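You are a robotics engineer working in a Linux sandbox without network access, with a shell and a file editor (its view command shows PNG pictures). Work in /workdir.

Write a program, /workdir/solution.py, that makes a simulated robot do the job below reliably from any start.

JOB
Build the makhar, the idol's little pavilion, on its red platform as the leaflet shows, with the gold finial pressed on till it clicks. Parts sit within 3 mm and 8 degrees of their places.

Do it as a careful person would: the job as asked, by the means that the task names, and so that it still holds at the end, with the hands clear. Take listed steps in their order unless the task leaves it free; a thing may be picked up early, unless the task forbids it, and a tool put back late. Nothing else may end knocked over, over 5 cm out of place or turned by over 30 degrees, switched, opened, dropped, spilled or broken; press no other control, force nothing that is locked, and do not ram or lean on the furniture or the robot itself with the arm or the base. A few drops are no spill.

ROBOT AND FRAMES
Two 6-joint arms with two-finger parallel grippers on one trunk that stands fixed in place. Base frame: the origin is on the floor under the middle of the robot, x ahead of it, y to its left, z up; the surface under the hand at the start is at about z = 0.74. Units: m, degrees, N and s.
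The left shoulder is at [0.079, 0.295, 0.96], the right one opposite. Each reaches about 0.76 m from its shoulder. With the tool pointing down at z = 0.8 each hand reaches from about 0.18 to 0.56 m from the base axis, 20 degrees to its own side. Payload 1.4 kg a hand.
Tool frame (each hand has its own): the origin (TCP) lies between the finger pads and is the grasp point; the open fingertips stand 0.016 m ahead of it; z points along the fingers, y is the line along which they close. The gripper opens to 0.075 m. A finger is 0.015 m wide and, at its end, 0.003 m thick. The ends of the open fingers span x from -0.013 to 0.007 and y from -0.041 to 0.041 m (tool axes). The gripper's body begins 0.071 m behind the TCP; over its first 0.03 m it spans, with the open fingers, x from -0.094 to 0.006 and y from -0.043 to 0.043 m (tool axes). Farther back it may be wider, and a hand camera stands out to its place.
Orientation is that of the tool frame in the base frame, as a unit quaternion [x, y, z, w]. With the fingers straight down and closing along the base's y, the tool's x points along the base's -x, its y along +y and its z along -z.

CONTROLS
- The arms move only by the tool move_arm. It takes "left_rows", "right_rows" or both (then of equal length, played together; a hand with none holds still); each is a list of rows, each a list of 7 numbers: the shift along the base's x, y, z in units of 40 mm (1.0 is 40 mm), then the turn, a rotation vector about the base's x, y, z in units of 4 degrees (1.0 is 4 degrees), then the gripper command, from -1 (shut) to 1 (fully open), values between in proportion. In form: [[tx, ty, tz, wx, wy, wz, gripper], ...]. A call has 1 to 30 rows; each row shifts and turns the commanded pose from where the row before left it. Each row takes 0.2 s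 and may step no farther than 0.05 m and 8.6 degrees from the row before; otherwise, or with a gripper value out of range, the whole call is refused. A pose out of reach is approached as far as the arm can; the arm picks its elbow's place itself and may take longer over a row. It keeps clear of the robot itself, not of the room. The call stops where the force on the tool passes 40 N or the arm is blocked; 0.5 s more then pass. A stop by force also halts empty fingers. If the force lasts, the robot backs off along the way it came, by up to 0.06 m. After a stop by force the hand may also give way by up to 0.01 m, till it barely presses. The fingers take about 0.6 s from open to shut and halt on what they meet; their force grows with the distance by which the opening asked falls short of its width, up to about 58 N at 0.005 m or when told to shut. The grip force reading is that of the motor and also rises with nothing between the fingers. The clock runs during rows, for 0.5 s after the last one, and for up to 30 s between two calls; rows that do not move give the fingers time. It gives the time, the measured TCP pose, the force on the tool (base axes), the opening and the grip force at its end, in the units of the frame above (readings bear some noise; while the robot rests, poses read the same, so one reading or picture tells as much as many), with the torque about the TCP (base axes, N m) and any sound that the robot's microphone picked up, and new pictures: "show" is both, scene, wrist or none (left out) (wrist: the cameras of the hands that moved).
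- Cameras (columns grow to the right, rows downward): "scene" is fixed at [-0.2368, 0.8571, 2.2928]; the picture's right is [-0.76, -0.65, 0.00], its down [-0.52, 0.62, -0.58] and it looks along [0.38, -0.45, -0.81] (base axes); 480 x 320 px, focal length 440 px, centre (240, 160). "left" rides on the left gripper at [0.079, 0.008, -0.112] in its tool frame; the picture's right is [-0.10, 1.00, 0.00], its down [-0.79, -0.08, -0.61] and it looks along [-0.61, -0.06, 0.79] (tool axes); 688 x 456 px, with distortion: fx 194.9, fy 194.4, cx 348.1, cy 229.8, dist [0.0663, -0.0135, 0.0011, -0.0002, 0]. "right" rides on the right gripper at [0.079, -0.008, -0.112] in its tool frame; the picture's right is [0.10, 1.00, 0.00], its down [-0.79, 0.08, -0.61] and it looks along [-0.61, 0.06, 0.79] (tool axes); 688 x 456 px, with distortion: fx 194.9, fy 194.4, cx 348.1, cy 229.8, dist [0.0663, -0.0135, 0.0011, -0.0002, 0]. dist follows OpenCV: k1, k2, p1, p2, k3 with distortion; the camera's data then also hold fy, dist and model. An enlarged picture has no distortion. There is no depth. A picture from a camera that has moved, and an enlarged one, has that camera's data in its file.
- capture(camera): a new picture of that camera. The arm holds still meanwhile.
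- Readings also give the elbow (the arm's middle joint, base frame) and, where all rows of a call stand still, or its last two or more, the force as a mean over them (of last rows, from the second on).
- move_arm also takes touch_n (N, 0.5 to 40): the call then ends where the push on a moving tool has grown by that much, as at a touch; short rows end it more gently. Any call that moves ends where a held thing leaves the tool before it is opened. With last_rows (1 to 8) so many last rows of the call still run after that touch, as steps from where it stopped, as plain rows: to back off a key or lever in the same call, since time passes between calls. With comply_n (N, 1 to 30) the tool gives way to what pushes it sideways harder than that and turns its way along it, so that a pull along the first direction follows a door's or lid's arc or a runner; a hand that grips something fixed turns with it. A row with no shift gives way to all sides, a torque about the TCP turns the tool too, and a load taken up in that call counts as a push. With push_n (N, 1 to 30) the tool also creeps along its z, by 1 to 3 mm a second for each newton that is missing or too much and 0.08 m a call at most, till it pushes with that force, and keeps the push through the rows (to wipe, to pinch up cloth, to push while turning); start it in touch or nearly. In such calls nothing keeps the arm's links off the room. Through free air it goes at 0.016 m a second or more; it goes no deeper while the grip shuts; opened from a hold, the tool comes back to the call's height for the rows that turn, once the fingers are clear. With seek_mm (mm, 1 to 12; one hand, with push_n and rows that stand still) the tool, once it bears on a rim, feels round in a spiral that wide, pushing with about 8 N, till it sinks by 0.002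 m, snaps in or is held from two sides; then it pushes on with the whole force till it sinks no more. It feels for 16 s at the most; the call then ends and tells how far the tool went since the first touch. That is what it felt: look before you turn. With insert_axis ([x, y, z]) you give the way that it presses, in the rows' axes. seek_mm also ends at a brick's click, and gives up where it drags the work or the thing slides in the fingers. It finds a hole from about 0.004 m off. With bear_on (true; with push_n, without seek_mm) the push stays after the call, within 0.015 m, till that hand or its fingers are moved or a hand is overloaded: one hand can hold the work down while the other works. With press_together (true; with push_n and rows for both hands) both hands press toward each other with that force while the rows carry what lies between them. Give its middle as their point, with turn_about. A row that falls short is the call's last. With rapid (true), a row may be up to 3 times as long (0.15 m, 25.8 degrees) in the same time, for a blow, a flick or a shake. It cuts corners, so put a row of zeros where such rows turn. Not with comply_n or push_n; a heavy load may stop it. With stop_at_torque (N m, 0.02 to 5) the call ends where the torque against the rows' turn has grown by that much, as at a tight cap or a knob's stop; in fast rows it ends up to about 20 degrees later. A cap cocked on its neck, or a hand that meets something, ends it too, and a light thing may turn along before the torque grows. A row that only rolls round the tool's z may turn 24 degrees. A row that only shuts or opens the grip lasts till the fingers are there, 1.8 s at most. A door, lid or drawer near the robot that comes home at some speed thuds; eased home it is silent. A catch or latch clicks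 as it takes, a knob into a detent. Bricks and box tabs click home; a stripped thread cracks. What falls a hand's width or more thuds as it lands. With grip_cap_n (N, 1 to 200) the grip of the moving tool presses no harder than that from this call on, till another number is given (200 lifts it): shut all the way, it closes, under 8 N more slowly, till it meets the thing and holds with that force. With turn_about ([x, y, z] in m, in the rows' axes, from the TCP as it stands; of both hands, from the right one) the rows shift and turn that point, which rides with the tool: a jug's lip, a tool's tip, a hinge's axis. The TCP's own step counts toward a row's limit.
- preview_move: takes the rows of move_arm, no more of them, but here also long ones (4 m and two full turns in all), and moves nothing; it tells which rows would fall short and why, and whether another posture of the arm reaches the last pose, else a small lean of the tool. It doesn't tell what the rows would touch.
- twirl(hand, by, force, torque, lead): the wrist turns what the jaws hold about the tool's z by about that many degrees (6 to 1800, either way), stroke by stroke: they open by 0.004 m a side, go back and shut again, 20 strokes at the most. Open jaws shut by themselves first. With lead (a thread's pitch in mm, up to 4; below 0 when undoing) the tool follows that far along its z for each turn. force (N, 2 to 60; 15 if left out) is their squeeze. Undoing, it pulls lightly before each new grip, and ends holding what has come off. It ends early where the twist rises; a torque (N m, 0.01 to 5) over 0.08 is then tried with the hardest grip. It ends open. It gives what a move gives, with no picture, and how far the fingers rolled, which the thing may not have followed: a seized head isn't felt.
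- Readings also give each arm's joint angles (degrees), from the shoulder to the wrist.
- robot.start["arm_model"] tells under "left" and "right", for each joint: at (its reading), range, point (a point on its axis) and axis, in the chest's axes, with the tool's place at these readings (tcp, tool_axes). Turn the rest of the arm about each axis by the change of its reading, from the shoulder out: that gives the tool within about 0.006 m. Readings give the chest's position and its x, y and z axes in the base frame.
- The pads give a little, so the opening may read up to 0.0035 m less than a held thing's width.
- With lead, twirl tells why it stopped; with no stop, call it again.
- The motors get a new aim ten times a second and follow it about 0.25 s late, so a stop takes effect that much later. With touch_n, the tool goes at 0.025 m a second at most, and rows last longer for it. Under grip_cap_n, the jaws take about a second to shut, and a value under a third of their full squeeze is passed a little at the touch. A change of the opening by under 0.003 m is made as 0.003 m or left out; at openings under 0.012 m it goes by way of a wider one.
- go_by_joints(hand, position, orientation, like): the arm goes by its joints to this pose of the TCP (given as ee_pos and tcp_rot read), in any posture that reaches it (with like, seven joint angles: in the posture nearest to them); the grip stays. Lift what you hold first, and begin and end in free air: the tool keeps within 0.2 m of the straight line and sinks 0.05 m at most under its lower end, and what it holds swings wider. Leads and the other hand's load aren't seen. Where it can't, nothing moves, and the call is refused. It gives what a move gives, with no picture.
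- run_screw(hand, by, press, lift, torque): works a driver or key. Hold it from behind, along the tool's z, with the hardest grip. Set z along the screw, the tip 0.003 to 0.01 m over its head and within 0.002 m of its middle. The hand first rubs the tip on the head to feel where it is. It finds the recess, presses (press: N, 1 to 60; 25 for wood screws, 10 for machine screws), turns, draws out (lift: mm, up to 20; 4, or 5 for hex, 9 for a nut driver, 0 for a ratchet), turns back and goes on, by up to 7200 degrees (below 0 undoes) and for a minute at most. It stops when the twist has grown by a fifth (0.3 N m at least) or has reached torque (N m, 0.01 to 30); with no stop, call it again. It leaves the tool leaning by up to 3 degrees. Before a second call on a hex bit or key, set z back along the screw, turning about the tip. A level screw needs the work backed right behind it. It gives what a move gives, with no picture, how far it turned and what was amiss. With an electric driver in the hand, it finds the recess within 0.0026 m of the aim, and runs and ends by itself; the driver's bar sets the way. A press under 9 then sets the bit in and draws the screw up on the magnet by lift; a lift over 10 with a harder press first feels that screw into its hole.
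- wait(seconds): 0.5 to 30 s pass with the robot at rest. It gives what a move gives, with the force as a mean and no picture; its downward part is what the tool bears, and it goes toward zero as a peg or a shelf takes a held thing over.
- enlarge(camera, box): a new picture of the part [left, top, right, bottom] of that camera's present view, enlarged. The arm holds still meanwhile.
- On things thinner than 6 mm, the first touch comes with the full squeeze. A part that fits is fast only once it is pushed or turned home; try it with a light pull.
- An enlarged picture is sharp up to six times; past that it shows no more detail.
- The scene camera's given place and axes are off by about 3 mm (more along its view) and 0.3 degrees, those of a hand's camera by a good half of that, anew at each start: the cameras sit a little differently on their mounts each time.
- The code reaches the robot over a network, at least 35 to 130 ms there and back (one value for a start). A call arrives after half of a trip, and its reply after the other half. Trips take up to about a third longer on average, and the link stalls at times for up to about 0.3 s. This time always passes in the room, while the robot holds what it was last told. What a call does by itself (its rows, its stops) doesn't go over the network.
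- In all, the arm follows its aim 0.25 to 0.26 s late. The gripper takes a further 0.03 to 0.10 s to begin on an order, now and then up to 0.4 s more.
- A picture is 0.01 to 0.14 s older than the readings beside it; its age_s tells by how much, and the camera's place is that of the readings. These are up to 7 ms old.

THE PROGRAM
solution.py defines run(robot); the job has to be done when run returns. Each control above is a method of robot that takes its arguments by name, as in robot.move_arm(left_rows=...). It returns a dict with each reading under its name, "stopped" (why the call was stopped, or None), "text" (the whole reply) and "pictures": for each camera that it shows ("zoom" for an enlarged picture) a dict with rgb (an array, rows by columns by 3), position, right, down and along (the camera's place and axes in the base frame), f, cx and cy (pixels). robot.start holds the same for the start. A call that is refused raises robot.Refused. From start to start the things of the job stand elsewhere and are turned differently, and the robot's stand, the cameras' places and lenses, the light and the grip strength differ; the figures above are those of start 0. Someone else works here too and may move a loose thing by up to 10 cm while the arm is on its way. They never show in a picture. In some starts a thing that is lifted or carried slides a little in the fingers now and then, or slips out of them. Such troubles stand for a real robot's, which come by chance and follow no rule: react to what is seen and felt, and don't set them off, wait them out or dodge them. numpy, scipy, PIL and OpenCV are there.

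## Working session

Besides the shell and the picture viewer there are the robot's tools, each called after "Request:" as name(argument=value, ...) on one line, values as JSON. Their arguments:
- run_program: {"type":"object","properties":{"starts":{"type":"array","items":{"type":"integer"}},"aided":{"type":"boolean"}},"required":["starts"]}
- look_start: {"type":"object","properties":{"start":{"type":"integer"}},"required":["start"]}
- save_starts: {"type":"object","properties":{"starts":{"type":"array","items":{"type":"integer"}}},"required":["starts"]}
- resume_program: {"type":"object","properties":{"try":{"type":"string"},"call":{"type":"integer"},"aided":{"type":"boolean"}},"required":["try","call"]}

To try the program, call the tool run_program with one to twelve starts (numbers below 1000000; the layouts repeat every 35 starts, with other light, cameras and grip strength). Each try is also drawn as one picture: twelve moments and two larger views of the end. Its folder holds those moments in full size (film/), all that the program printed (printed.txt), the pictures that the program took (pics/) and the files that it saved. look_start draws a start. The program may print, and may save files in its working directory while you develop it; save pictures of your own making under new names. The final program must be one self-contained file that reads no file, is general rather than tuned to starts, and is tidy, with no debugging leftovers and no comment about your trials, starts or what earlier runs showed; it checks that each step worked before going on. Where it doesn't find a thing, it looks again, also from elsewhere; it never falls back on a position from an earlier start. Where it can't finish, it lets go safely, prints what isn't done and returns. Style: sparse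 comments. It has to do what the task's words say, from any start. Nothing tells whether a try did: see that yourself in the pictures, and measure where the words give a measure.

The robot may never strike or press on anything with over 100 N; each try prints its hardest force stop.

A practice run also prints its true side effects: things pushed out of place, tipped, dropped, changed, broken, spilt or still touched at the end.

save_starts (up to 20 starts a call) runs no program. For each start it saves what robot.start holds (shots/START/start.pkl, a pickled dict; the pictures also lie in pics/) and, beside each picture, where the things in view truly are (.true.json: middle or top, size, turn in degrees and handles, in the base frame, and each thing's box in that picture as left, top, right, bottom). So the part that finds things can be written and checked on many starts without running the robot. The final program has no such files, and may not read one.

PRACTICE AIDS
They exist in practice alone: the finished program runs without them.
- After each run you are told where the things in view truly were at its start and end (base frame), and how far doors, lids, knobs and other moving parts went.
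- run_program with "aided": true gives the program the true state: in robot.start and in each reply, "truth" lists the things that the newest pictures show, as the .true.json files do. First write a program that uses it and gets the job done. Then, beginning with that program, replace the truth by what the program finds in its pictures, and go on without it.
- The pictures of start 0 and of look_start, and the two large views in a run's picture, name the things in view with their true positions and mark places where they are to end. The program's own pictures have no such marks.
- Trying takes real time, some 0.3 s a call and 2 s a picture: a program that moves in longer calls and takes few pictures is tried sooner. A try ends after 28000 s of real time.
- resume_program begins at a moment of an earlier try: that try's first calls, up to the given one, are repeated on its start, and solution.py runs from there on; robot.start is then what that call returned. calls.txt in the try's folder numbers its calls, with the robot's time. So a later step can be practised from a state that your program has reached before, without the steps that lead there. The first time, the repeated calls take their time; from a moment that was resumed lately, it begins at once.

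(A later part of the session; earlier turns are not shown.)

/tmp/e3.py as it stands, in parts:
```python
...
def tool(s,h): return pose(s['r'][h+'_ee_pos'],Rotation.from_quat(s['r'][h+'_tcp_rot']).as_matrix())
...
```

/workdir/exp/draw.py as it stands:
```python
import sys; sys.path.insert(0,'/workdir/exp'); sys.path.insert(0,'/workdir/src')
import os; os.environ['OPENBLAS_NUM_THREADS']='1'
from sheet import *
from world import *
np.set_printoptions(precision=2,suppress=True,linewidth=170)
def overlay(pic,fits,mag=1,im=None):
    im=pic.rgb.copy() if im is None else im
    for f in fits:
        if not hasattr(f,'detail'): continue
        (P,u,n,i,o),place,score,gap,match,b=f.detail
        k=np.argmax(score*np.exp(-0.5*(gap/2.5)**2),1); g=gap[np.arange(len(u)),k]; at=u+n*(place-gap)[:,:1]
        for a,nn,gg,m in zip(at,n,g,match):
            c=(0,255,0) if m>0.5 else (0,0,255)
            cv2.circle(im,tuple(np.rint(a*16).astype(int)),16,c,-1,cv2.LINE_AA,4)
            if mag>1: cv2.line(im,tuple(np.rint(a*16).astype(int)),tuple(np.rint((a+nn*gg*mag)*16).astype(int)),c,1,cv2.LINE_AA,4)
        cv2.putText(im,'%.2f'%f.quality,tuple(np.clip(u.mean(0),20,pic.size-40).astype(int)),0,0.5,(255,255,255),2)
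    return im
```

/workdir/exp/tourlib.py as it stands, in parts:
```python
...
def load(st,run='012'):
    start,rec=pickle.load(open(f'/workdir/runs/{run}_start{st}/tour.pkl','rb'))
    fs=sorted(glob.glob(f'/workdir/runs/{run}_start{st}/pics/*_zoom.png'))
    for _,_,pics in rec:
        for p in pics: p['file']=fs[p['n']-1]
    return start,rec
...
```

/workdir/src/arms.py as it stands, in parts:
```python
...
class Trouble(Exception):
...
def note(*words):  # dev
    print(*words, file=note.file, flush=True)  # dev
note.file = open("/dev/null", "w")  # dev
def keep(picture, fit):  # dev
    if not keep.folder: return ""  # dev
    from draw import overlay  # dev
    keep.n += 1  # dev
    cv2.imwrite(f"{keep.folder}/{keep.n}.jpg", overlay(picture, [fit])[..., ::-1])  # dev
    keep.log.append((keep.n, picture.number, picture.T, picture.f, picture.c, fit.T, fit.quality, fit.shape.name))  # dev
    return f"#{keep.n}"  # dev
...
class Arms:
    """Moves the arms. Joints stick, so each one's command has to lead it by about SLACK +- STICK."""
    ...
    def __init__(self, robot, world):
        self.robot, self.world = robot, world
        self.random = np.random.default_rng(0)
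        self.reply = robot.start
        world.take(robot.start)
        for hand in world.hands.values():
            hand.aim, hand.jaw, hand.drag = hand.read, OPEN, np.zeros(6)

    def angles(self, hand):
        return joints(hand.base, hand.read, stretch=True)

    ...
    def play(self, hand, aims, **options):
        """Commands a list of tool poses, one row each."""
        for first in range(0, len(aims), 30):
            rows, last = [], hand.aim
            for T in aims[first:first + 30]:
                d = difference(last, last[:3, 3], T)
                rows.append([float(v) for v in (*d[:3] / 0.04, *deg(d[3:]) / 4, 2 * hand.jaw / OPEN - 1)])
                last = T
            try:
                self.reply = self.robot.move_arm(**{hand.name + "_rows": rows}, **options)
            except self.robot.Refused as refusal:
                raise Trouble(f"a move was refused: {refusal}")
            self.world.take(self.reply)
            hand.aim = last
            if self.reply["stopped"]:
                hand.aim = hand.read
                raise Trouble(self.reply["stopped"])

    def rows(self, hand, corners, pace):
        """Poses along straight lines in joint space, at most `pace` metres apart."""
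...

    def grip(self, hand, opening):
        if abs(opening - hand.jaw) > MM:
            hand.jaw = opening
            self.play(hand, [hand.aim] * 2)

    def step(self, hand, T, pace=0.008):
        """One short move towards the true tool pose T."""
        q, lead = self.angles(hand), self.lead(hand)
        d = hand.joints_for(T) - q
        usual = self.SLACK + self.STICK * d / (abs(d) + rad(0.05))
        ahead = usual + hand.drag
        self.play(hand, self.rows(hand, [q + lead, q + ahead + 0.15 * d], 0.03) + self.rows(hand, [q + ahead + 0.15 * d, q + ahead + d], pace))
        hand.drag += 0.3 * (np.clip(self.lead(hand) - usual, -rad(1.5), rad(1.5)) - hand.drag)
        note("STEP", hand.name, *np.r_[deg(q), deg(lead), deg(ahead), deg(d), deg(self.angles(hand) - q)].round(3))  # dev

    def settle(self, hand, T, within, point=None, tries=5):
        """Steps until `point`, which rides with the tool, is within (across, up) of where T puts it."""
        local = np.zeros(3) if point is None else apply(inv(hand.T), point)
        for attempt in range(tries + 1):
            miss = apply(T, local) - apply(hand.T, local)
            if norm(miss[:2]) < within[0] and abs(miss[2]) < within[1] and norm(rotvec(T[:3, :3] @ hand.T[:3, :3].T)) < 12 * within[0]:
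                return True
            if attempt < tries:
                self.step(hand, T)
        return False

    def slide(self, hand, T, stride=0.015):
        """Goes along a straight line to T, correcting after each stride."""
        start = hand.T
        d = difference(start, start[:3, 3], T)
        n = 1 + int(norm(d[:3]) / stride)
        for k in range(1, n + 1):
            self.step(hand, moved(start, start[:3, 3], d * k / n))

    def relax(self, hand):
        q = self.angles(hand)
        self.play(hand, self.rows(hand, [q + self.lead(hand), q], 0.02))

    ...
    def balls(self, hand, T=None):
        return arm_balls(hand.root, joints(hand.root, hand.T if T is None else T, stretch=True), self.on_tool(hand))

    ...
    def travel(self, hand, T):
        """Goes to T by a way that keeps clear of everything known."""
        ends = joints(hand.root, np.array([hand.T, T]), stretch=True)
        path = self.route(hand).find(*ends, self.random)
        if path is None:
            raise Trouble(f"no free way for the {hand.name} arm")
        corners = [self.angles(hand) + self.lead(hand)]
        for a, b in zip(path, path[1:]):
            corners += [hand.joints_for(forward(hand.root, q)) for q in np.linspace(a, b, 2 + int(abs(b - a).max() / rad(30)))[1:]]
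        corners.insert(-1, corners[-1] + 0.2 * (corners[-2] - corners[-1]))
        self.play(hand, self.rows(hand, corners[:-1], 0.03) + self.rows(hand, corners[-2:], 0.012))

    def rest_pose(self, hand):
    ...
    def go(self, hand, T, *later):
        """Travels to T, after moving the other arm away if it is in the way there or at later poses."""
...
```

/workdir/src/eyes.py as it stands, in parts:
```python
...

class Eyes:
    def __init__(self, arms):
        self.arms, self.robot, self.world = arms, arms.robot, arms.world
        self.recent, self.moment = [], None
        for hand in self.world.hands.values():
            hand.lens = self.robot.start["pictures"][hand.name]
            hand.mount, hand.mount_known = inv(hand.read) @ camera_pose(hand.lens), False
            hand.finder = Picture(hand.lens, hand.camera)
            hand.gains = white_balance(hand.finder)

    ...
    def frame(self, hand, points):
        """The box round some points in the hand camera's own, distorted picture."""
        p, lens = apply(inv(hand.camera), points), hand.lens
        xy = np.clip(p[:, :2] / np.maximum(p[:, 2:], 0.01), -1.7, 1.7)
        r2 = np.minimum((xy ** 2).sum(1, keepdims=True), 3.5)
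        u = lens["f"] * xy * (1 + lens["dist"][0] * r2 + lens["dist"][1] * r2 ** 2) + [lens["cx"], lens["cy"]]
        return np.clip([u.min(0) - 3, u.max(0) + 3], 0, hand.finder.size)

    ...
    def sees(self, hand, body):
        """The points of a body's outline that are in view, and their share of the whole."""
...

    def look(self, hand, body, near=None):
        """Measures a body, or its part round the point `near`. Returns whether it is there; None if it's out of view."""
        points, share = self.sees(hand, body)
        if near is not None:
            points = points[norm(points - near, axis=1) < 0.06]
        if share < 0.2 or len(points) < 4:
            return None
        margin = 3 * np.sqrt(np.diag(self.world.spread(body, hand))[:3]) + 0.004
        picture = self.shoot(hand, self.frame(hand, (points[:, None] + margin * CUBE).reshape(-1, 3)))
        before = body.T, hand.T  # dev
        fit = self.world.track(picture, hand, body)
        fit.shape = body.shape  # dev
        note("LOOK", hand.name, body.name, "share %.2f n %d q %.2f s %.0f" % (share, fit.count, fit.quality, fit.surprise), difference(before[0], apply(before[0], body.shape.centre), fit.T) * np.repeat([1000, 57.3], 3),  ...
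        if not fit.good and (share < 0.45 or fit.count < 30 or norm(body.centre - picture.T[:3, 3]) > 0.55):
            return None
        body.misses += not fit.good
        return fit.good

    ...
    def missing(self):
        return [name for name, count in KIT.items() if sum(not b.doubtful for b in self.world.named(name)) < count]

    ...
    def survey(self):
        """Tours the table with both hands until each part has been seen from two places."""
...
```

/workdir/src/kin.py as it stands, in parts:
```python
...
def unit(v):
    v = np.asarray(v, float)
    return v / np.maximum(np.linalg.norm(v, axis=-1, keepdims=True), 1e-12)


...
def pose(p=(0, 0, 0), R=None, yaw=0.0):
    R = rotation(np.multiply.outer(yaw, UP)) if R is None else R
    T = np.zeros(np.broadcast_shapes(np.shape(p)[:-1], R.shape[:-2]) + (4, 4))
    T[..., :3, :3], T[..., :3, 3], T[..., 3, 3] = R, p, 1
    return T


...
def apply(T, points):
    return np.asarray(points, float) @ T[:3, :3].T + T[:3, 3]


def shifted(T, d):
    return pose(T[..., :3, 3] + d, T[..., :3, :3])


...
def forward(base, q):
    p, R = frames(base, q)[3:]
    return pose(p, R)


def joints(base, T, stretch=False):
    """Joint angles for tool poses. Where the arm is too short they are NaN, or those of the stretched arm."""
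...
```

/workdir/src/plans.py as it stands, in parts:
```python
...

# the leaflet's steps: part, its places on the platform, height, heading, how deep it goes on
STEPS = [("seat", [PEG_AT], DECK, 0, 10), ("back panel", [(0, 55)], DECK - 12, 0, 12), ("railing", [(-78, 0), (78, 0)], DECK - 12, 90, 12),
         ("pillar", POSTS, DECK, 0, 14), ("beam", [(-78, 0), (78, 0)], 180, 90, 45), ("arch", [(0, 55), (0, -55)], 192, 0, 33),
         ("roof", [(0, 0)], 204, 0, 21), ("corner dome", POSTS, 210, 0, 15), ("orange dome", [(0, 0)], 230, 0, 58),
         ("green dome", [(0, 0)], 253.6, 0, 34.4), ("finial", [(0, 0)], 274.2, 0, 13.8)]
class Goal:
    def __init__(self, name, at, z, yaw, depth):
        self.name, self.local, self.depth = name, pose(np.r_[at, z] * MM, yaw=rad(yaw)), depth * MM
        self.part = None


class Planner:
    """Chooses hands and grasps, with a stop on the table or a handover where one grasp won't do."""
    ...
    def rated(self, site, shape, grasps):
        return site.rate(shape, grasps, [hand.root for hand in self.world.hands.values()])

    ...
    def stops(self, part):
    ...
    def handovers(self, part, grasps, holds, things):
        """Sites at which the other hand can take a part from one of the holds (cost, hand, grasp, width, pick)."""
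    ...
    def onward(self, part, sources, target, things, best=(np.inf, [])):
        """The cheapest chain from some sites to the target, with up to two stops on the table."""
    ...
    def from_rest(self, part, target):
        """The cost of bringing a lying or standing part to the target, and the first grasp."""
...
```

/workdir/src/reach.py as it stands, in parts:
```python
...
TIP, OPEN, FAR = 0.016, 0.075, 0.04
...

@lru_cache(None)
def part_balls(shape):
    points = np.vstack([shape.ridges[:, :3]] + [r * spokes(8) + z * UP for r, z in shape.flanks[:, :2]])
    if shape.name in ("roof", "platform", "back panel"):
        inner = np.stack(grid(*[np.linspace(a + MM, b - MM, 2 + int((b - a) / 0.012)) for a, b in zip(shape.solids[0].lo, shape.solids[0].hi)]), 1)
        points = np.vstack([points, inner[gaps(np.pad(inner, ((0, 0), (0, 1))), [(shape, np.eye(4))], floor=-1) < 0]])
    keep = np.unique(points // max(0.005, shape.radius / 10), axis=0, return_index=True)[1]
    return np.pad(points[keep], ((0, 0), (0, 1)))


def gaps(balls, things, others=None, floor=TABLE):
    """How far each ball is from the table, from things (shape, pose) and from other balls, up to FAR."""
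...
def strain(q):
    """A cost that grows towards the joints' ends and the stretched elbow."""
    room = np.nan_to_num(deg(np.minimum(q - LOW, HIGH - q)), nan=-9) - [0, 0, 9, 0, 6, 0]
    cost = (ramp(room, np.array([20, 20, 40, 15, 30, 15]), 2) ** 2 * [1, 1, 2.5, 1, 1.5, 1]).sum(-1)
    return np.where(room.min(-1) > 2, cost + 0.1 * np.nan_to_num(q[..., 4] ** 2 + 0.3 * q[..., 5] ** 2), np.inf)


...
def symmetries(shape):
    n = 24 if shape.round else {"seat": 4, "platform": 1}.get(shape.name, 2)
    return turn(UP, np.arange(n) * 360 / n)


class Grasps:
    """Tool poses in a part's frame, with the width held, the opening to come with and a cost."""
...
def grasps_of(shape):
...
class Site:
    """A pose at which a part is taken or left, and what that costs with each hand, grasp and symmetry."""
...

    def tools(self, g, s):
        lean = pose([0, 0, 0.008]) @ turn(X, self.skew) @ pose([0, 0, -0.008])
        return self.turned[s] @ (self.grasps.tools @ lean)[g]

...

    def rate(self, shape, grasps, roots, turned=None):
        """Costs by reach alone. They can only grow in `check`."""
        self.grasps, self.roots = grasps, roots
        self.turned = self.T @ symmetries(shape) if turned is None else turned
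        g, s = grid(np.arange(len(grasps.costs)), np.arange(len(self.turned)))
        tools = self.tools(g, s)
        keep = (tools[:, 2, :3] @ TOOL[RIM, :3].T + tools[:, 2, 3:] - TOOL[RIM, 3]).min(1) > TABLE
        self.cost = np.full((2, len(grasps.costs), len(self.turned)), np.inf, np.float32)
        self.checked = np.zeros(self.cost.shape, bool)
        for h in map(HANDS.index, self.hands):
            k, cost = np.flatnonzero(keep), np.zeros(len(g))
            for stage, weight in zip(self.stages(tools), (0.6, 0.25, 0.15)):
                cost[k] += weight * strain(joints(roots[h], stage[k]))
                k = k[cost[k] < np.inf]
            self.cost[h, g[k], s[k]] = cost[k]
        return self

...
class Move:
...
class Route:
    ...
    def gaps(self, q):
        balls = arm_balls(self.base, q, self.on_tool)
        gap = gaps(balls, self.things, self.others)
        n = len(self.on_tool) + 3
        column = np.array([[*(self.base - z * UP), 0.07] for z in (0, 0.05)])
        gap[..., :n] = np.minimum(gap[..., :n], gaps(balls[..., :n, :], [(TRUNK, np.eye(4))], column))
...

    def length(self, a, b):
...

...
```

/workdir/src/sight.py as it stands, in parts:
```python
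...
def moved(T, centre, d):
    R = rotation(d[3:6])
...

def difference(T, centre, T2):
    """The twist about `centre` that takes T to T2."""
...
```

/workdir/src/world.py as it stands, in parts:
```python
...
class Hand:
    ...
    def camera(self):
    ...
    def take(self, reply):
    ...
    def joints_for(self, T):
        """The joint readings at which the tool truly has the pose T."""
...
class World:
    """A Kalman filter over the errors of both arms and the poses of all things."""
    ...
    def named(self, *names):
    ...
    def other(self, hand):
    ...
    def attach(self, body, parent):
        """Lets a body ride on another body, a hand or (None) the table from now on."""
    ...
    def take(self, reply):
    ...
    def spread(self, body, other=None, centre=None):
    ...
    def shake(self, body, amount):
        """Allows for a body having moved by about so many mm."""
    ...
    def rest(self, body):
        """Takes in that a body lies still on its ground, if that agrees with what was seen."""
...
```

```bash
cd /workdir && export OPENBLAS_NUM_THREADS=1 && python3 - <<'E'
s=open('src/eyes.py').read()
s=s.replace('''    def look(self, hand, body, near=None):
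        """Measures a body, or its part round the point `near`. Returns whether it is there; None if it's out of view."""
        points, share = self.sees(hand, body)
        if near is not None:
            points = points[norm(points - near, axis=1) < 0.06]
''','''    def viewpoint(self, hand, bodies, elevation, unlike=(), keep_off=None):
        """A tool pose that shows some bodies well, from another side than the places `unlike`."""
        target, now = np.mean([b.centre for b in bodies], 0), hand.T
        tools = np.concatenate([[now], postures(hand.name)])
        cameras = tools @ hand.mount
        to = target - cameras[:, :3, 3]
        x, y, z = np.einsum("nij,ni->jn", cameras[:, :3, :3], unit(to))
        reach = 0.17 + 0.7 * max(b.shape.radius for b in bodies)
        cost = (np.log(norm(to, axis=1) / reach) / 0.5) ** 2 + 1.5 * x ** 2 + 3 * (y + 0.3) ** 2 + 9 * (z < 0.6)
        cost += ((deg(np.arcsin(-unit(to)[:, 2])) - elevation) / 28) ** 2 + sum(1.5 * (unit(to) @ unit(target - p)) ** 2 for p in unlike)
        q, route = joints(hand.root, tools, stretch=True), self.arms.route(hand)
        cost[1:] += 0.3 + 1.2 * route.length(q[1:], q[0])
        route.others = route.others if keep_off is None else keep_off.reshape(-1, 4)
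        order = np.argsort(cost)[:90]
        best = np.inf, None
        for k in order[route.gaps(q[order])[0].min(1) > 0.03]:
            if cost[k] < best[0]:
                hand.T = tools[k]
                best = min(best, (cost[k] + 5 * np.mean([(1 - self.sees(hand, b)[1]) ** 2 for b in bodies]), k))
        hand.T = now
        return best[0], None if best[1] is None else tools[best[1]]

    def look(self, hand, body):
        """Measures a body. Returns whether it is there; None if it's out of view."""
        points, share = self.sees(hand, body)
''')
s=s.replace('''class Eyes:
''','''@lru_cache(None)
def postures(name):
    """Many easy tool poses over the table."""
    q = np.random.default_rng(1).uniform(LOW, HIGH, (120000, 6)) * [0.75, 0.7, 1, 1, 0.6, 0.85]
    T = forward(BASE[name], q[strain(q) < 0.7])
    return T[(abs(T[:, 2, 3] - 1.02) < 0.2) & (T[:, 0, 3] > 0.18) & (T[:, 2, 2] < 0.2) & (T[:, 0, 2] > -0.5)]


class Eyes:
''')
open('src/eyes.py','w').write(s)

s=open('src/arms.py').read()
a=s.index('    def grip(self'); b=s.index('    def relax(self')
s=s[:a]+'''    def grip(self, hand, opening):
        hand.jaw = opening
        self.play(hand, [hand.aim] * 2)

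    def step(self, hand, T, touching=False):
        """One short move towards the true tool pose T. In free air, what it misses by is learnt as drag."""
        q, lead = self.angles(hand), self.lead(hand)
        d = hand.joints_for(T) - q
        usual = self.SLACK + self.STICK * d / (abs(d) + rad(0.05))
        ahead = usual + hand.drag
        self.play(hand, self.rows(hand, [q + lead, q + ahead + 0.15 * d], 0.03) + self.rows(hand, [q + ahead + 0.15 * d, q + ahead + d], 0.008))
        if not touching:
            hand.steps += 1
            hand.drag += max(0.25, 0.6 / hand.steps) * (np.clip(self.lead(hand) - usual, -rad(3), rad(3)) - hand.drag)
        note("STEP", hand.name, int(touching), *np.r_[deg(q), deg(lead), deg(ahead), deg(d), deg(self.angles(hand) - q)].round(3), "|", difference(T, T[:3, 3], hand.T) * np.repeat([1000, 57.3], 3))  # dev

    def miss(self, hand, T, points=((0, 0, 0),)):
        """How far points in the tool's frame are from where T puts them: across and up."""
        d = apply(hand.T, points) - apply(T, points)
        return np.array([norm(d[:, :2], axis=1).max(), abs(d[:, 2]).max()])

    def settle(self, hand, T, within, points=((0, 0, 0),), tries=5):
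        """Steps until the miss is within so many mm, asking a little less each time."""
        for attempt in range(tries):
            if (self.miss(hand, T, points) < np.array(within) * MM * (1 + 0.15 * attempt)).all():
                break
            self.step(hand, T)

    def slide(self, hand, T, touching=False):
        """Goes along a straight line to T, correcting after each stride."""
        start = hand.T
        d = difference(start, start[:3, 3], T)
        n = 1 + int(norm(d[:3]) / (0.017 if touching else 0.027))
        for k in range(1, n + 1):
            self.step(hand, moved(start, start[:3, 3], d * k / n), touching)

'''+s[b:]
s=s.replace("hand.aim, hand.jaw, hand.drag = hand.read, OPEN, np.zeros(6)","hand.aim, hand.jaw, hand.drag, hand.steps = hand.read, OPEN, np.zeros(6), 0")
s=s.replace('''        self.play(hand, self.rows(hand, corners[:-1], 0.03) + self.rows(hand, corners[-2:], 0.012))
''','''        hand.drag, hand.steps = hand.drag * (0.3 if hand.load is None else 0.8), 0
        self.play(hand, self.rows(hand, corners[:-1], 0.03) + self.rows(hand, corners[-2:], 0.012))
        note("TRAVEL", hand.name, len(path), T[:3, 3], difference(T, T[:3, 3], hand.T) * np.repeat([1000, 57.3], 3))  # dev
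''')
s=s.replace('''        corners.insert(-1, corners[-1] + 0.2 * (corners[-2] - corners[-1]))
''','''        last = corners[-1] - corners[-2]
        corners[-1] = corners[-1] + self.SLACK + self.STICK * last / (abs(last) + rad(0.5)) + hand.drag * (hand.load is not None)
        corners.insert(-1, corners[-1] - 0.2 * last)
''')
s=s.replace('''            self.world.take(self.reply)
            hand.aim = last
''','''            self.world.take(self.reply)
            note.calls += 1  # dev
            hand.aim = last
''')
s=s.replace('note.file = open("/dev/null", "w")  # dev','note.file, note.calls = open("/dev/null", "w"), 0  # dev')
s=s.replace('    print(*words, file=note.file, flush=True)  # dev','    print(note.calls + keep.shots, *words, file=note.file, flush=True)  # dev')
open('src/arms.py','w').write(s)

s=open('src/plans.py').read()
s+='''
    def from_hand(self, hand, target, patience):
        """What to do with a held part: a move that leaves it somewhere, or one by which the other hand takes it."""
        part = hand.load
        things, grasp = self.world.things(part), Grasps([inv(part.local)], [hand.width + MM], [0])

        def leave(site):
            site = self.rated(site.for_hand(hand.name), part.shape, grasp)
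            h = HANDS.index(hand.name)
            while site.cost.min() < np.inf and not site.settle(h, 0, np.zeros(1), things):
                pass
            return site.cost.min(), Move(site, h, 0)

        cost, move = leave(target)
        if cost < 3.5 + patience:
            return move
        grasps, sources = grasps_of(part.shape), []
        for site in self.stops(part):
            effort, site.giver = leave(site)
            if effort < np.inf:
                site.extra += effort
                sources.append(self.rated(site, part.shape, grasps))
        if part.shape.radius > 0.035:
            sources += self.handovers(part, grasps, [(0, hand, inv(part.local), hand.width, None)], things)
        legs = self.onward(part, sources, self.rated(target, part.shape, grasps), things, (cost - patience, []))[1] if sources else []
        if legs:
            return legs[0][0] if legs[0][0].site.kind == "air" else legs[0][0].site.giver
        return move if cost < np.inf else min([site for site in sources if site.kind == "table"], key=lambda site: site.extra, default=target).giver
'''
open('src/plans.py','w').write(s)

s=open('src/reach.py').read()
s=s.replace('''    def tools(self, g, s):
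''','''    def for_hand(self, name):
        site = Site(self.kind, self.T, self.rise)
        site.hands = [name]
        return site

    def tools(self, g, s):
''')
s=s.replace('''    def rate(self, shape, grasps, roots, turned=None):''','''    def rate(self, shape, grasps, roots):''')
s=s.replace(''' if turned is None else turned''','')
open('src/reach.py','w').write(s)
E
cat > src/job.py <<'E'
from plans import *


def drawn_back(T, distance=FAR):
    return shifted(T, -distance * T[:3, 2])


def aligned(shape, T, like):
    """The pose T, turned by the symmetry that brings it nearest to `like`."""
    if shape.round:
        x = like[:3, 0] @ T[:3, :3]
        return T @ pose(yaw=np.arctan2(x[1], x[0]))
    turned = T @ symmetries(shape)
    return turned[(turned[:, :3, :3] * like[:3, :3]).sum((1, 2)).argmax()]


def offset(shape, T, wanted):
    """How far a pose is from the wanted one, in mm and degrees."""
    d = difference(wanted, apply(wanted, shape.centre), aligned(shape, T, wanted))
    return np.array([norm(d[:3]) / MM, deg(norm(d[3:]))])


class Builder:
    def __init__(self, robot):
        self.world = World()
        self.arms = Arms(robot, self.world)
        self.eyes, self.planner = Eyes(self.arms), Planner(self.arms)
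        self.hands = list(self.world.hands.values())
        self.goals = [Goal(name, at, *rest) for name, places, *rest in STEPS for at in places]

    @property
    def platform(self):
        return self.world.named("platform")[0]

    def guides(self, goal):
        """The bodies that a part goes on to, and where it meets them in the platform's frame."""
        if goal.local[2, 3] < 0.1:
            return [(self.platform, np.zeros(3))]
        if goal.local[2, 3] > 0.22:
            return [(g.part, g.local[:3, 3]) for g in self.goals if g.name == "roof"]
        return [(g.part, g.local[:3, 3]) for g in self.goals
                if g.name == "pillar" and (abs(apply(inv(goal.local), g.local[:3, 3])) < SHAPES[goal.name].hi)[:2].all()]

    def seat(self, goal):
        """Where a part belongs, given how its pins really stand."""
        T, height = self.platform.T, goal.local[2, 3] + goal.depth
        lean = [apply(body.T, (height - foot[2]) * UP) - apply(T, [*foot[:2], height]) for body, foot in self.guides(goal)]
        return shifted(T @ goal.local, np.mean(lean, 0) * [1, 1, 0])

    def pick(self, part, move):
        hand, arms, world = self.world.hands[move.hand], self.arms, self.world
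        grasp, giver = inv(move.T) @ move.tool, part.parent if part.parent in self.hands else None

        def target():
            return aligned(part.shape, part.T, move.T) @ grasp

        note("PICK", part.name, hand.name, move.site.kind, move.tool[:3, 3], "lean %.0f" % deg(np.arccos(-move.tool[2, 2])), "grasp", grasp[:3, 3] / MM, grasp[:3, 2])  # dev
        hand.jaw = move.opening
        arms.go(hand, drawn_back(target()), target())
        for distance in (0.018, 0):
            if self.eyes.look(hand, part) is False and distance:
                raise Trouble(f"the {part.name} isn't where it was")
            if part.parent is None:
                world.rest(part)
            if giver is None and (offset(part.shape, part.T, move.T) > (8, 15)).any():
                raise Trouble(f"the {part.name} has moved")
            arms.step(hand, drawn_back(target(), distance))
        arms.settle(hand, target(), (1.3, 1.5), tries=3)
        if arms.miss(hand, target()).max() > 0.004:
            raise Trouble(f"the fingers don't get round the {part.name}")
        arms.grip(hand, 0)
        note("WIDTH %.1f for %.1f" % (hand.width / MM, move.width / MM))  # dev
        world.shake(part, 1.5)
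        if not -0.005 < hand.width - move.width < 0.003 or hand.width < 0.003:
            arms.grip(hand, move.opening)
            raise Trouble(f"the grip on the {part.name} failed")
        world.attach(part, hand)
        hand.load = part
        if giver:
            giver.load = None
            arms.grip(giver, min(giver.width + 0.014, OPEN))
            arms.slide(giver, drawn_back(giver.T))
        else:
            arms.slide(hand, shifted(hand.T, move.site.rise * UP))
        world.shake(part, 0.7)
        self.eyes.look(hand, part)
        note("HELD", offset(part.shape, part.local, inv(grasp)), "width %.1f" % (hand.width / MM))  # dev

    def let_go(self, hand, parent=None):
        part, hand.load = hand.load, None
        self.world.attach(part, parent)
        self.world.shake(part, 1.5)
        self.arms.grip(hand, min(hand.width + 0.014, OPEN))
        self.arms.slide(hand, drawn_back(hand.T))

    def lower(self, hand, tool_at, height):
        """Goes down from a height till the part bears. Returns how far that was above the pose `tool_at(0)`."""
        def above():
            return hand.T[2, 3] - tool_at(0)[2, 3]

        while height > 0:
            height = height - 0.016 if height > 0.021 else 0.004 if height > 0.009 else -0.001
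            self.arms.step(hand, tool_at(height), touching=True)
            for push in (0.002, 0.005):
                if above() > max(height + 0.004, 0.001):
                    self.arms.step(hand, tool_at(height - push), touching=True)
            if above() > height + 0.005:
                break
        return above()

    def put_down(self, hand, move):
        part = hand.load

        def tool_at(height):
            return shifted(move.T, height * UP) @ inv(part.local)

        note("DOWN", part.name, hand.name, move.T[:3, 3], move.T[:3, 2])  # dev
        self.arms.go(hand, tool_at(move.site.rise), move.tool, drawn_back(move.tool))
        for body in (self.platform, part):
            self.eyes.look(hand, body)
        self.lower(hand, tool_at, move.site.rise)
        self.let_go(hand)
        self.eyes.look(hand, part)
        self.world.rest(part)

    def post_observer(self, hand, bodies, tools):
        """Brings the other hand's camera to where it can watch this hand work at some poses."""
        observer, now = self.world.other(hand), hand.T
        hand.T = tools[0]
        cost, T = self.eyes.viewpoint(observer, bodies, 30, [hand.camera[:3, 3]], self.arms.balls(hand, np.array([*tools, now])))
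        hand.T = now
        note("OBSERVER %.1f" % cost, None if T is None else T[:3, 3])  # dev
        if T is not None and norm(T - observer.T) > 0.01:
            observer.jaw = OPEN
            self.arms.travel(observer, T)

    def watch(self, hand, bodies):
        for watcher in (hand, self.world.other(hand)):
            for body in bodies:
                self.eyes.look(watcher, body)

    def insert(self, hand, goal, move):
        part, arms, world = hand.load, self.arms, self.world
        guides = [body for body, _ in self.guides(goal)]
        ends = np.array([[way * 0.85 * part.shape.hi[0] * (not part.shape.round and part.name != "seat"), 0, 0] for way in (-1, 1)])

        def tool_at(height):
            return shifted(aligned(part.shape, self.seat(goal), move.tool @ part.local), height * self.platform.T[:3, 2]) @ inv(part.local)

        def above():
            return part.T[2, 3] - self.seat(goal)[2, 3]

        note("INSERT", part.name, hand.name, goal.local[:3, 3], "lean %.0f" % deg(np.arccos(-move.tool[2, 2])), deg(joints(hand.root, move.tool)))  # dev
        self.post_observer(hand, [part] + guides, [tool_at(goal.depth + 0.005), tool_at(goal.depth + 0.04), tool_at(0), drawn_back(tool_at(0))])
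        if self.eyes.look(world.other(hand), self.platform) is False:
            raise Trouble("the platform isn't where it was")
        arms.go(hand, tool_at(goal.depth + 0.018))
        for attempt in range(8):
            world.shake(part, 0.5)
            self.watch(hand, guides + [part])
            hover = tool_at(goal.depth + 0.004)
            far = arms.miss(hand, hover).max() > 0.008
            arms.settle(hand, hover, (goal.slack, 1.8), apply(part.local, ends))
            if far:
                self.watch(hand, guides[:2] + [part])
                arms.settle(hand, tool_at(goal.depth + 0.004), (goal.slack, 1.8), apply(part.local, ends))
            note("HOVER", difference(hand.T, part.T[:3, 3], tool_at(goal.depth)) * np.repeat([-1000, -57.3], 3), "sd", np.sqrt(np.diag(world.spread(part, guides[0], part.T[:3, 3])))[:3] / MM)  # dev
            for height in (goal.depth - 0.006, goal.depth - 0.008):
                if above() > goal.depth - 0.0045:
                    arms.step(hand, tool_at(height), touching=True)
            note("ENTRY", difference(hand.T, part.T[:3, 3], tool_at(goal.depth)) * np.repeat([-1000, -57.3], 3))  # dev
            if above() < goal.depth - 0.0045 and self.lower(hand, tool_at, above()) < 0.003:
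                break
            note("BLOCKED %.1f of %.1f" % (above() / MM, goal.depth / MM))  # dev
            if part.name == "finial" and above() < goal.depth - 0.003:
                break
            arms.slide(hand, tool_at(goal.depth + 0.004), touching=True)
        else:
            raise Trouble(f"the {part.name} won't go in")
        note("SEATED", difference(hand.T, part.T[:3, 3], tool_at(0)) * np.repeat([-1000, -57.3], 3))  # dev
        if part.name == "finial":
            self.press(hand, goal, tool_at)
        self.let_go(hand, self.platform)
        self.watch(hand, [self.platform, part])
        off = offset(part.shape, part.local, goal.local)
        note("PLACED", part.name, off, difference(goal.local, goal.local[:3, 3], aligned(part.shape, part.local, goal.local)) * np.repeat([1000, 57.3], 3), part.misses)  # dev
        if part.misses > 1 or (off > (2.5, 6)).any():
            raise Trouble(f"the {part.name} doesn't sit right")
        goal.part, part.placed = part, True

    def press(self, hand, goal, tool_at):
        self.checkpoint("press", hand, goal)  # dev

    def checkpoint(self, *words):  # dev
        pass  # dev

    def advance(self, goal, patience):
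        """Takes the next step towards filling a goal."""
        target = self.planner.target(goal, self.platform.T)
        hand = next((h for h in self.hands if h.load), None)
        if hand is None:
            parts = [b for b in self.world.named(goal.name) if not b.placed and not b.misses]
            plans = [(*self.planner.from_rest(part, target), part) for part in parts]
            cost, move, part = min(plans, key=lambda plan: plan[0], default=(0, None, None))
            note("PLAN", goal.name, [round(float(p[0]), 1) for p in plans])  # dev
            if move is None:
                raise Trouble(f"no {goal.name} is within reach")
            return self.pick(part, move)
        move = self.planner.from_hand(hand, target, patience)
        if move is None:
            raise Trouble(f"there's nowhere to take the {goal.name}")
        if move.site.kind == "air":
            self.arms.go(hand, move.site.giver[1])
            self.pick(hand.load, move)
        elif move.site.kind == "table":
            self.put_down(hand, move)
        else:
            self.insert(hand, goal, move)

    def recover(self):
        for hand in self.hands:
            if hand.load and hand.width < 0.003:
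                self.world.attach(hand.load, None)
                hand.load.misses, hand.load = 1, None
        if self.eyes.missing():
            self.eyes.survey()

    def build(self):
        if not self.world.bodies:
            self.eyes.survey()
        for name, *_ in STEPS:
            side = -1 if name in [place[0] for place in RACK_PLACES] else 1
            for goal in sorted([g for g in self.goals if g.name == name], key=lambda g: (self.platform.T @ g.local)[:2, 3] @ [-1, 0.3 * side]):
                if goal.part is None: self.checkpoint(name)  # dev
                for attempt in range(10):
                    if goal.part:
                        break
                    try:
                        self.advance(goal, 0.5 * attempt)
                    except Trouble as trouble:
                        note("TROUBLE", trouble)  # dev
                        self.recover()
                else:
                    raise Trouble(f"the {name} isn't in place")
E
python3 - <<'E'
s=open('/workdir/src/plans.py').read()
s=s.replace("""        self.part = None
""","""        self.part, self.slack = None, 0.7 if name in ("railing", "back panel") else 1.0
""")
open('/workdir/src/plans.py','w').write(s)
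E
cat > exp/devrun.py <<'E'
"""development wrapper: logs, overlays, checkpoints"""
import sys,os,pickle,time,traceback,shutil
os.environ['OPENBLAS_NUM_THREADS']='1'
def main(robot,resume=None,stop=None,hook=None):
    shutil.copytree('/workdir/src','src',ignore=shutil.ignore_patterns('__pycache__'))
    sys.path[:0]=[os.path.abspath('src'),'/workdir/exp']
    import job,draw
    from job import note,keep
    note.file=open('out.txt','w'); os.mkdir('k'); keep.folder='k'; t=time.time()
    class Stop(Exception): pass
    def checkpoint(B,name,*more):
        n=note.calls+keep.shots; r=B.arms.robot; recent=B.eyes.recent
        B.arms.robot=B.eyes.robot=None; B.eyes.recent=[]
        pickle.dump((B,note.calls,keep.shots,more),open(f'cp{n}.pkl','wb'))
        B.arms.robot=B.eyes.robot=r; B.eyes.recent=recent
        note('CHECKPOINT',name,'real %d cpu %d sim %d'%(time.time()-t,time.process_time(),B.arms.reply['time_s']))
        if name==stop or os.path.exists('/workdir/STOP') or os.path.exists('STOP'): raise Stop
    job.Builder.checkpoint=checkpoint; more=()
    if resume:
        B,note.calls,keep.shots,more=pickle.load(open(resume,'rb')); B.arms.robot=B.eyes.robot=robot
    else: B=job.Builder(robot)
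    try: hook(B,job,*more) if hook else B.run() if hasattr(B,'run') else B.build()
    except Stop: pass
    except Exception: note('CRASH',traceback.format_exc()); print(traceback.format_exc()[-300:])
    import resource
    note('END placed',sum(g.part is not None for g in B.goals),'real %d cpu %d sim %d mem %d'%(time.time()-t,time.process_time(),B.arms.reply['time_s'],resource.getrusage(0).ru_maxrss/1024))
    pickle.dump(keep.log,open('keep.pkl','wb'))
E
cat > solution.py <<'E'
import sys
sys.path.insert(0,'/workdir/exp')
import devrun
def run(robot):
    devrun.main(robot, stop='pillar')
E
python3 -c "
import sys; sys.path[:0]=['src']
import job; print(len(job.postures('left')))"; sed -i "s#^import sys; sys.path.insert(0,'/workdir/exp'); sys.path.insert(0,'/workdir/src')#import sys; sys.path+=['/workdir/exp','/workdir/src']#" exp/draw.py; head -3 exp/sheet.py
```

```text
17979
import pickle,sys,cv2,numpy as np
def sheet(ims,cols,scale,out,labels=None):
    H=max(i.shape[0] for i in ims); W=max(i.shape[1] for i in ims); T=[]
```

Request:
run_program(starts=[0,31])

```text
start 0: the program ran to its end; ended at 687 s after 960 calls; force stops 0; side effects: makhar rail is still touched; picture: runs/015_start0/film.png
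truly, at the start (base frame, m): red platform middle [0.49, 0.071, 0.759], turned -92.0 degrees; yellow seat middle [0.322, 0.242, 0.761], turned -16.0 degrees; green back panel middle [0.483, -0.335, 0.812], turned 0.0 degrees; green railing middle [0.438, -0.125, 0.779], turned -90.0 degrees; green railing middle [0.438, -0.225, 0.779], turned -90.0 degrees; cream pillar middle [0.61, -0.345, 0.859], turned -90.0 degrees; cream pillar middle [0.61, -0.265, 0.859], turned -90.0 degrees; cream pillar middle [0.61, -0.185, 0.859], turned -90.0 degrees; cream pillar middle [0.61, -0.105, 0.859], turned -90.0 degrees; red beam middle [0.334, -0.175, 0.766], turned -90.0 degrees; orange arch middle [0.493, -0.18, 0.783], turned -90.0 degrees; red beam middle [0.388, -0.175, 0.766], turned -90.0 degrees; orange arch middle [0.549, -0.18, 0.783], turned -90.0 degrees; red roof middle [0.543, 0.315, 0.794], turned -90.0 degrees; yellow corner dome middle [0.345, 0.467, 0.768], turned 77.0 degrees; yellow corner dome middle [0.47, 0.474, 0.768], turned -78.0 degrees
truly, at the end (base frame, m): red platform middle [0.489, 0.071, 0.759], turned -93.0 degrees; yellow seat middle [0.494, 0.071, 0.777], turned 88.0 degrees; green back panel middle [0.544, 0.068, 0.816], turned 87.0 degrees; green railing middle [0.289, 0.091, 0.982], turned -10.0 degrees; green railing middle [0.432, -0.217, 0.779], turned -92.0 degrees; cream pillar middle [0.601, -0.342, 0.859], turned -92.0 degrees; cream pillar middle [0.603, -0.262, 0.859], turned -92.0 degrees; cream pillar middle [0.606, -0.183, 0.859], turned -92.0 degrees; cream pillar middle [0.609, -0.103, 0.859], turned -92.0 degrees; red beam middle [0.33, -0.163, 0.766], turned -92.0 degrees; orange arch middle [0.489, -0.174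, 0.783], turned -92.0 degrees; red beam middle [0.384, -0.165, 0.766], turned -92.0 degrees; orange arch middle [0.545, -0.176, 0.783], turned -92.0 degrees; red roof middle [0.543, 0.315, 0.794], turned -90.0 degrees; yellow corner dome middle [0.345, 0.467, 0.768], turned 76.0 degrees; yellow corner dome middle [0.47, 0.474, 0.768], turned -78.0 degrees
*more) if hook else B.run() if hasattr(B,'run') else B.build()
                                                                         ~~~~~~~^^
  File "/workdir/runs/015_start0/src/job.py", line 244, in build
    raise Trouble(f"the {name} isn't in place")
arms.Trouble: the railing isn't in place

start 31: the program ran to its end; ended at 467 s after 629 calls; force stops 0; side effects: none; picture: runs/015_start31/film.png
truly, at the start (base frame, m): red platform middle [0.466, -0.055, 0.759], turned 168.0 degrees; yellow seat middle [0.353, 0.14, 0.761], turned -90.0 degrees; green back panel middle [0.483, -0.435, 0.812], turned 0.0 degrees; green railing middle [0.438, -0.225, 0.779], turned -90.0 degrees; green railing middle [0.438, -0.325, 0.779], turned -90.0 degrees; cream pillar middle [0.61, -0.445, 0.859], turned -90.0 degrees; cream pillar middle [0.61, -0.365, 0.859], turned -90.0 degrees; cream pillar middle [0.61, -0.285, 0.859], turned -90.0 degrees; cream pillar middle [0.61, -0.205, 0.859], turned -90.0 degrees; red beam middle [0.334, -0.275, 0.766], turned -90.0 degrees; orange arch middle [0.493, -0.28, 0.783], turned -90.0 degrees; red beam middle [0.388, -0.275, 0.766], turned -90.0 degrees; orange arch middle [0.549, -0.28, 0.783], turned -90.0 degrees; red roof middle [0.543, 0.215, 0.794], turned -90.0 degrees; yellow corner dome middle [0.467, 0.359, 0.768], turned 111.0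 degrees; yellow corner dome middle [0.373, 0.434, 0.756], turned 126.0 degrees
truly, at the end (base frame, m): red platform middle [0.466, -0.055, 0.759], turned 169.0 degrees; yellow seat middle [0.465, -0.06, 0.777], turned 168.0 degrees; green back panel middle [0.454, -0.109, 0.816], turned -11.0 degrees; green railing middle [0.39, -0.04, 0.783], turned -101.0 degrees; green railing middle [0.542, -0.071, 0.783], turned 79.0 degrees; cream pillar middle [0.61, -0.445, 0.859], turned -90.0 degrees; cream pillar middle [0.61, -0.365, 0.859], turned -90.0 degrees; cream pillar middle [0.61, -0.285, 0.859], turned -90.0 degrees; cream pillar middle [0.61, -0.205, 0.859], turned -90.0 degrees; red beam middle [0.334, -0.275, 0.766], turned -90.0 degrees; orange arch middle [0.493, -0.28, 0.783], turned -90.0 degrees; red beam middle [0.388, -0.275, 0.766], turned -90.0 degrees; orange arch middle [0.549, -0.28, 0.783], turned -90.0 degrees; red roof middle [0.543, 0.215, 0.794], turned -90.0 degrees; yellow corner dome middle [0.467, 0.359, 0.768], turned 111.0 degrees; yellow corner dome middle [0.373, 0.434, 0.756], turned 126.0 degrees
```

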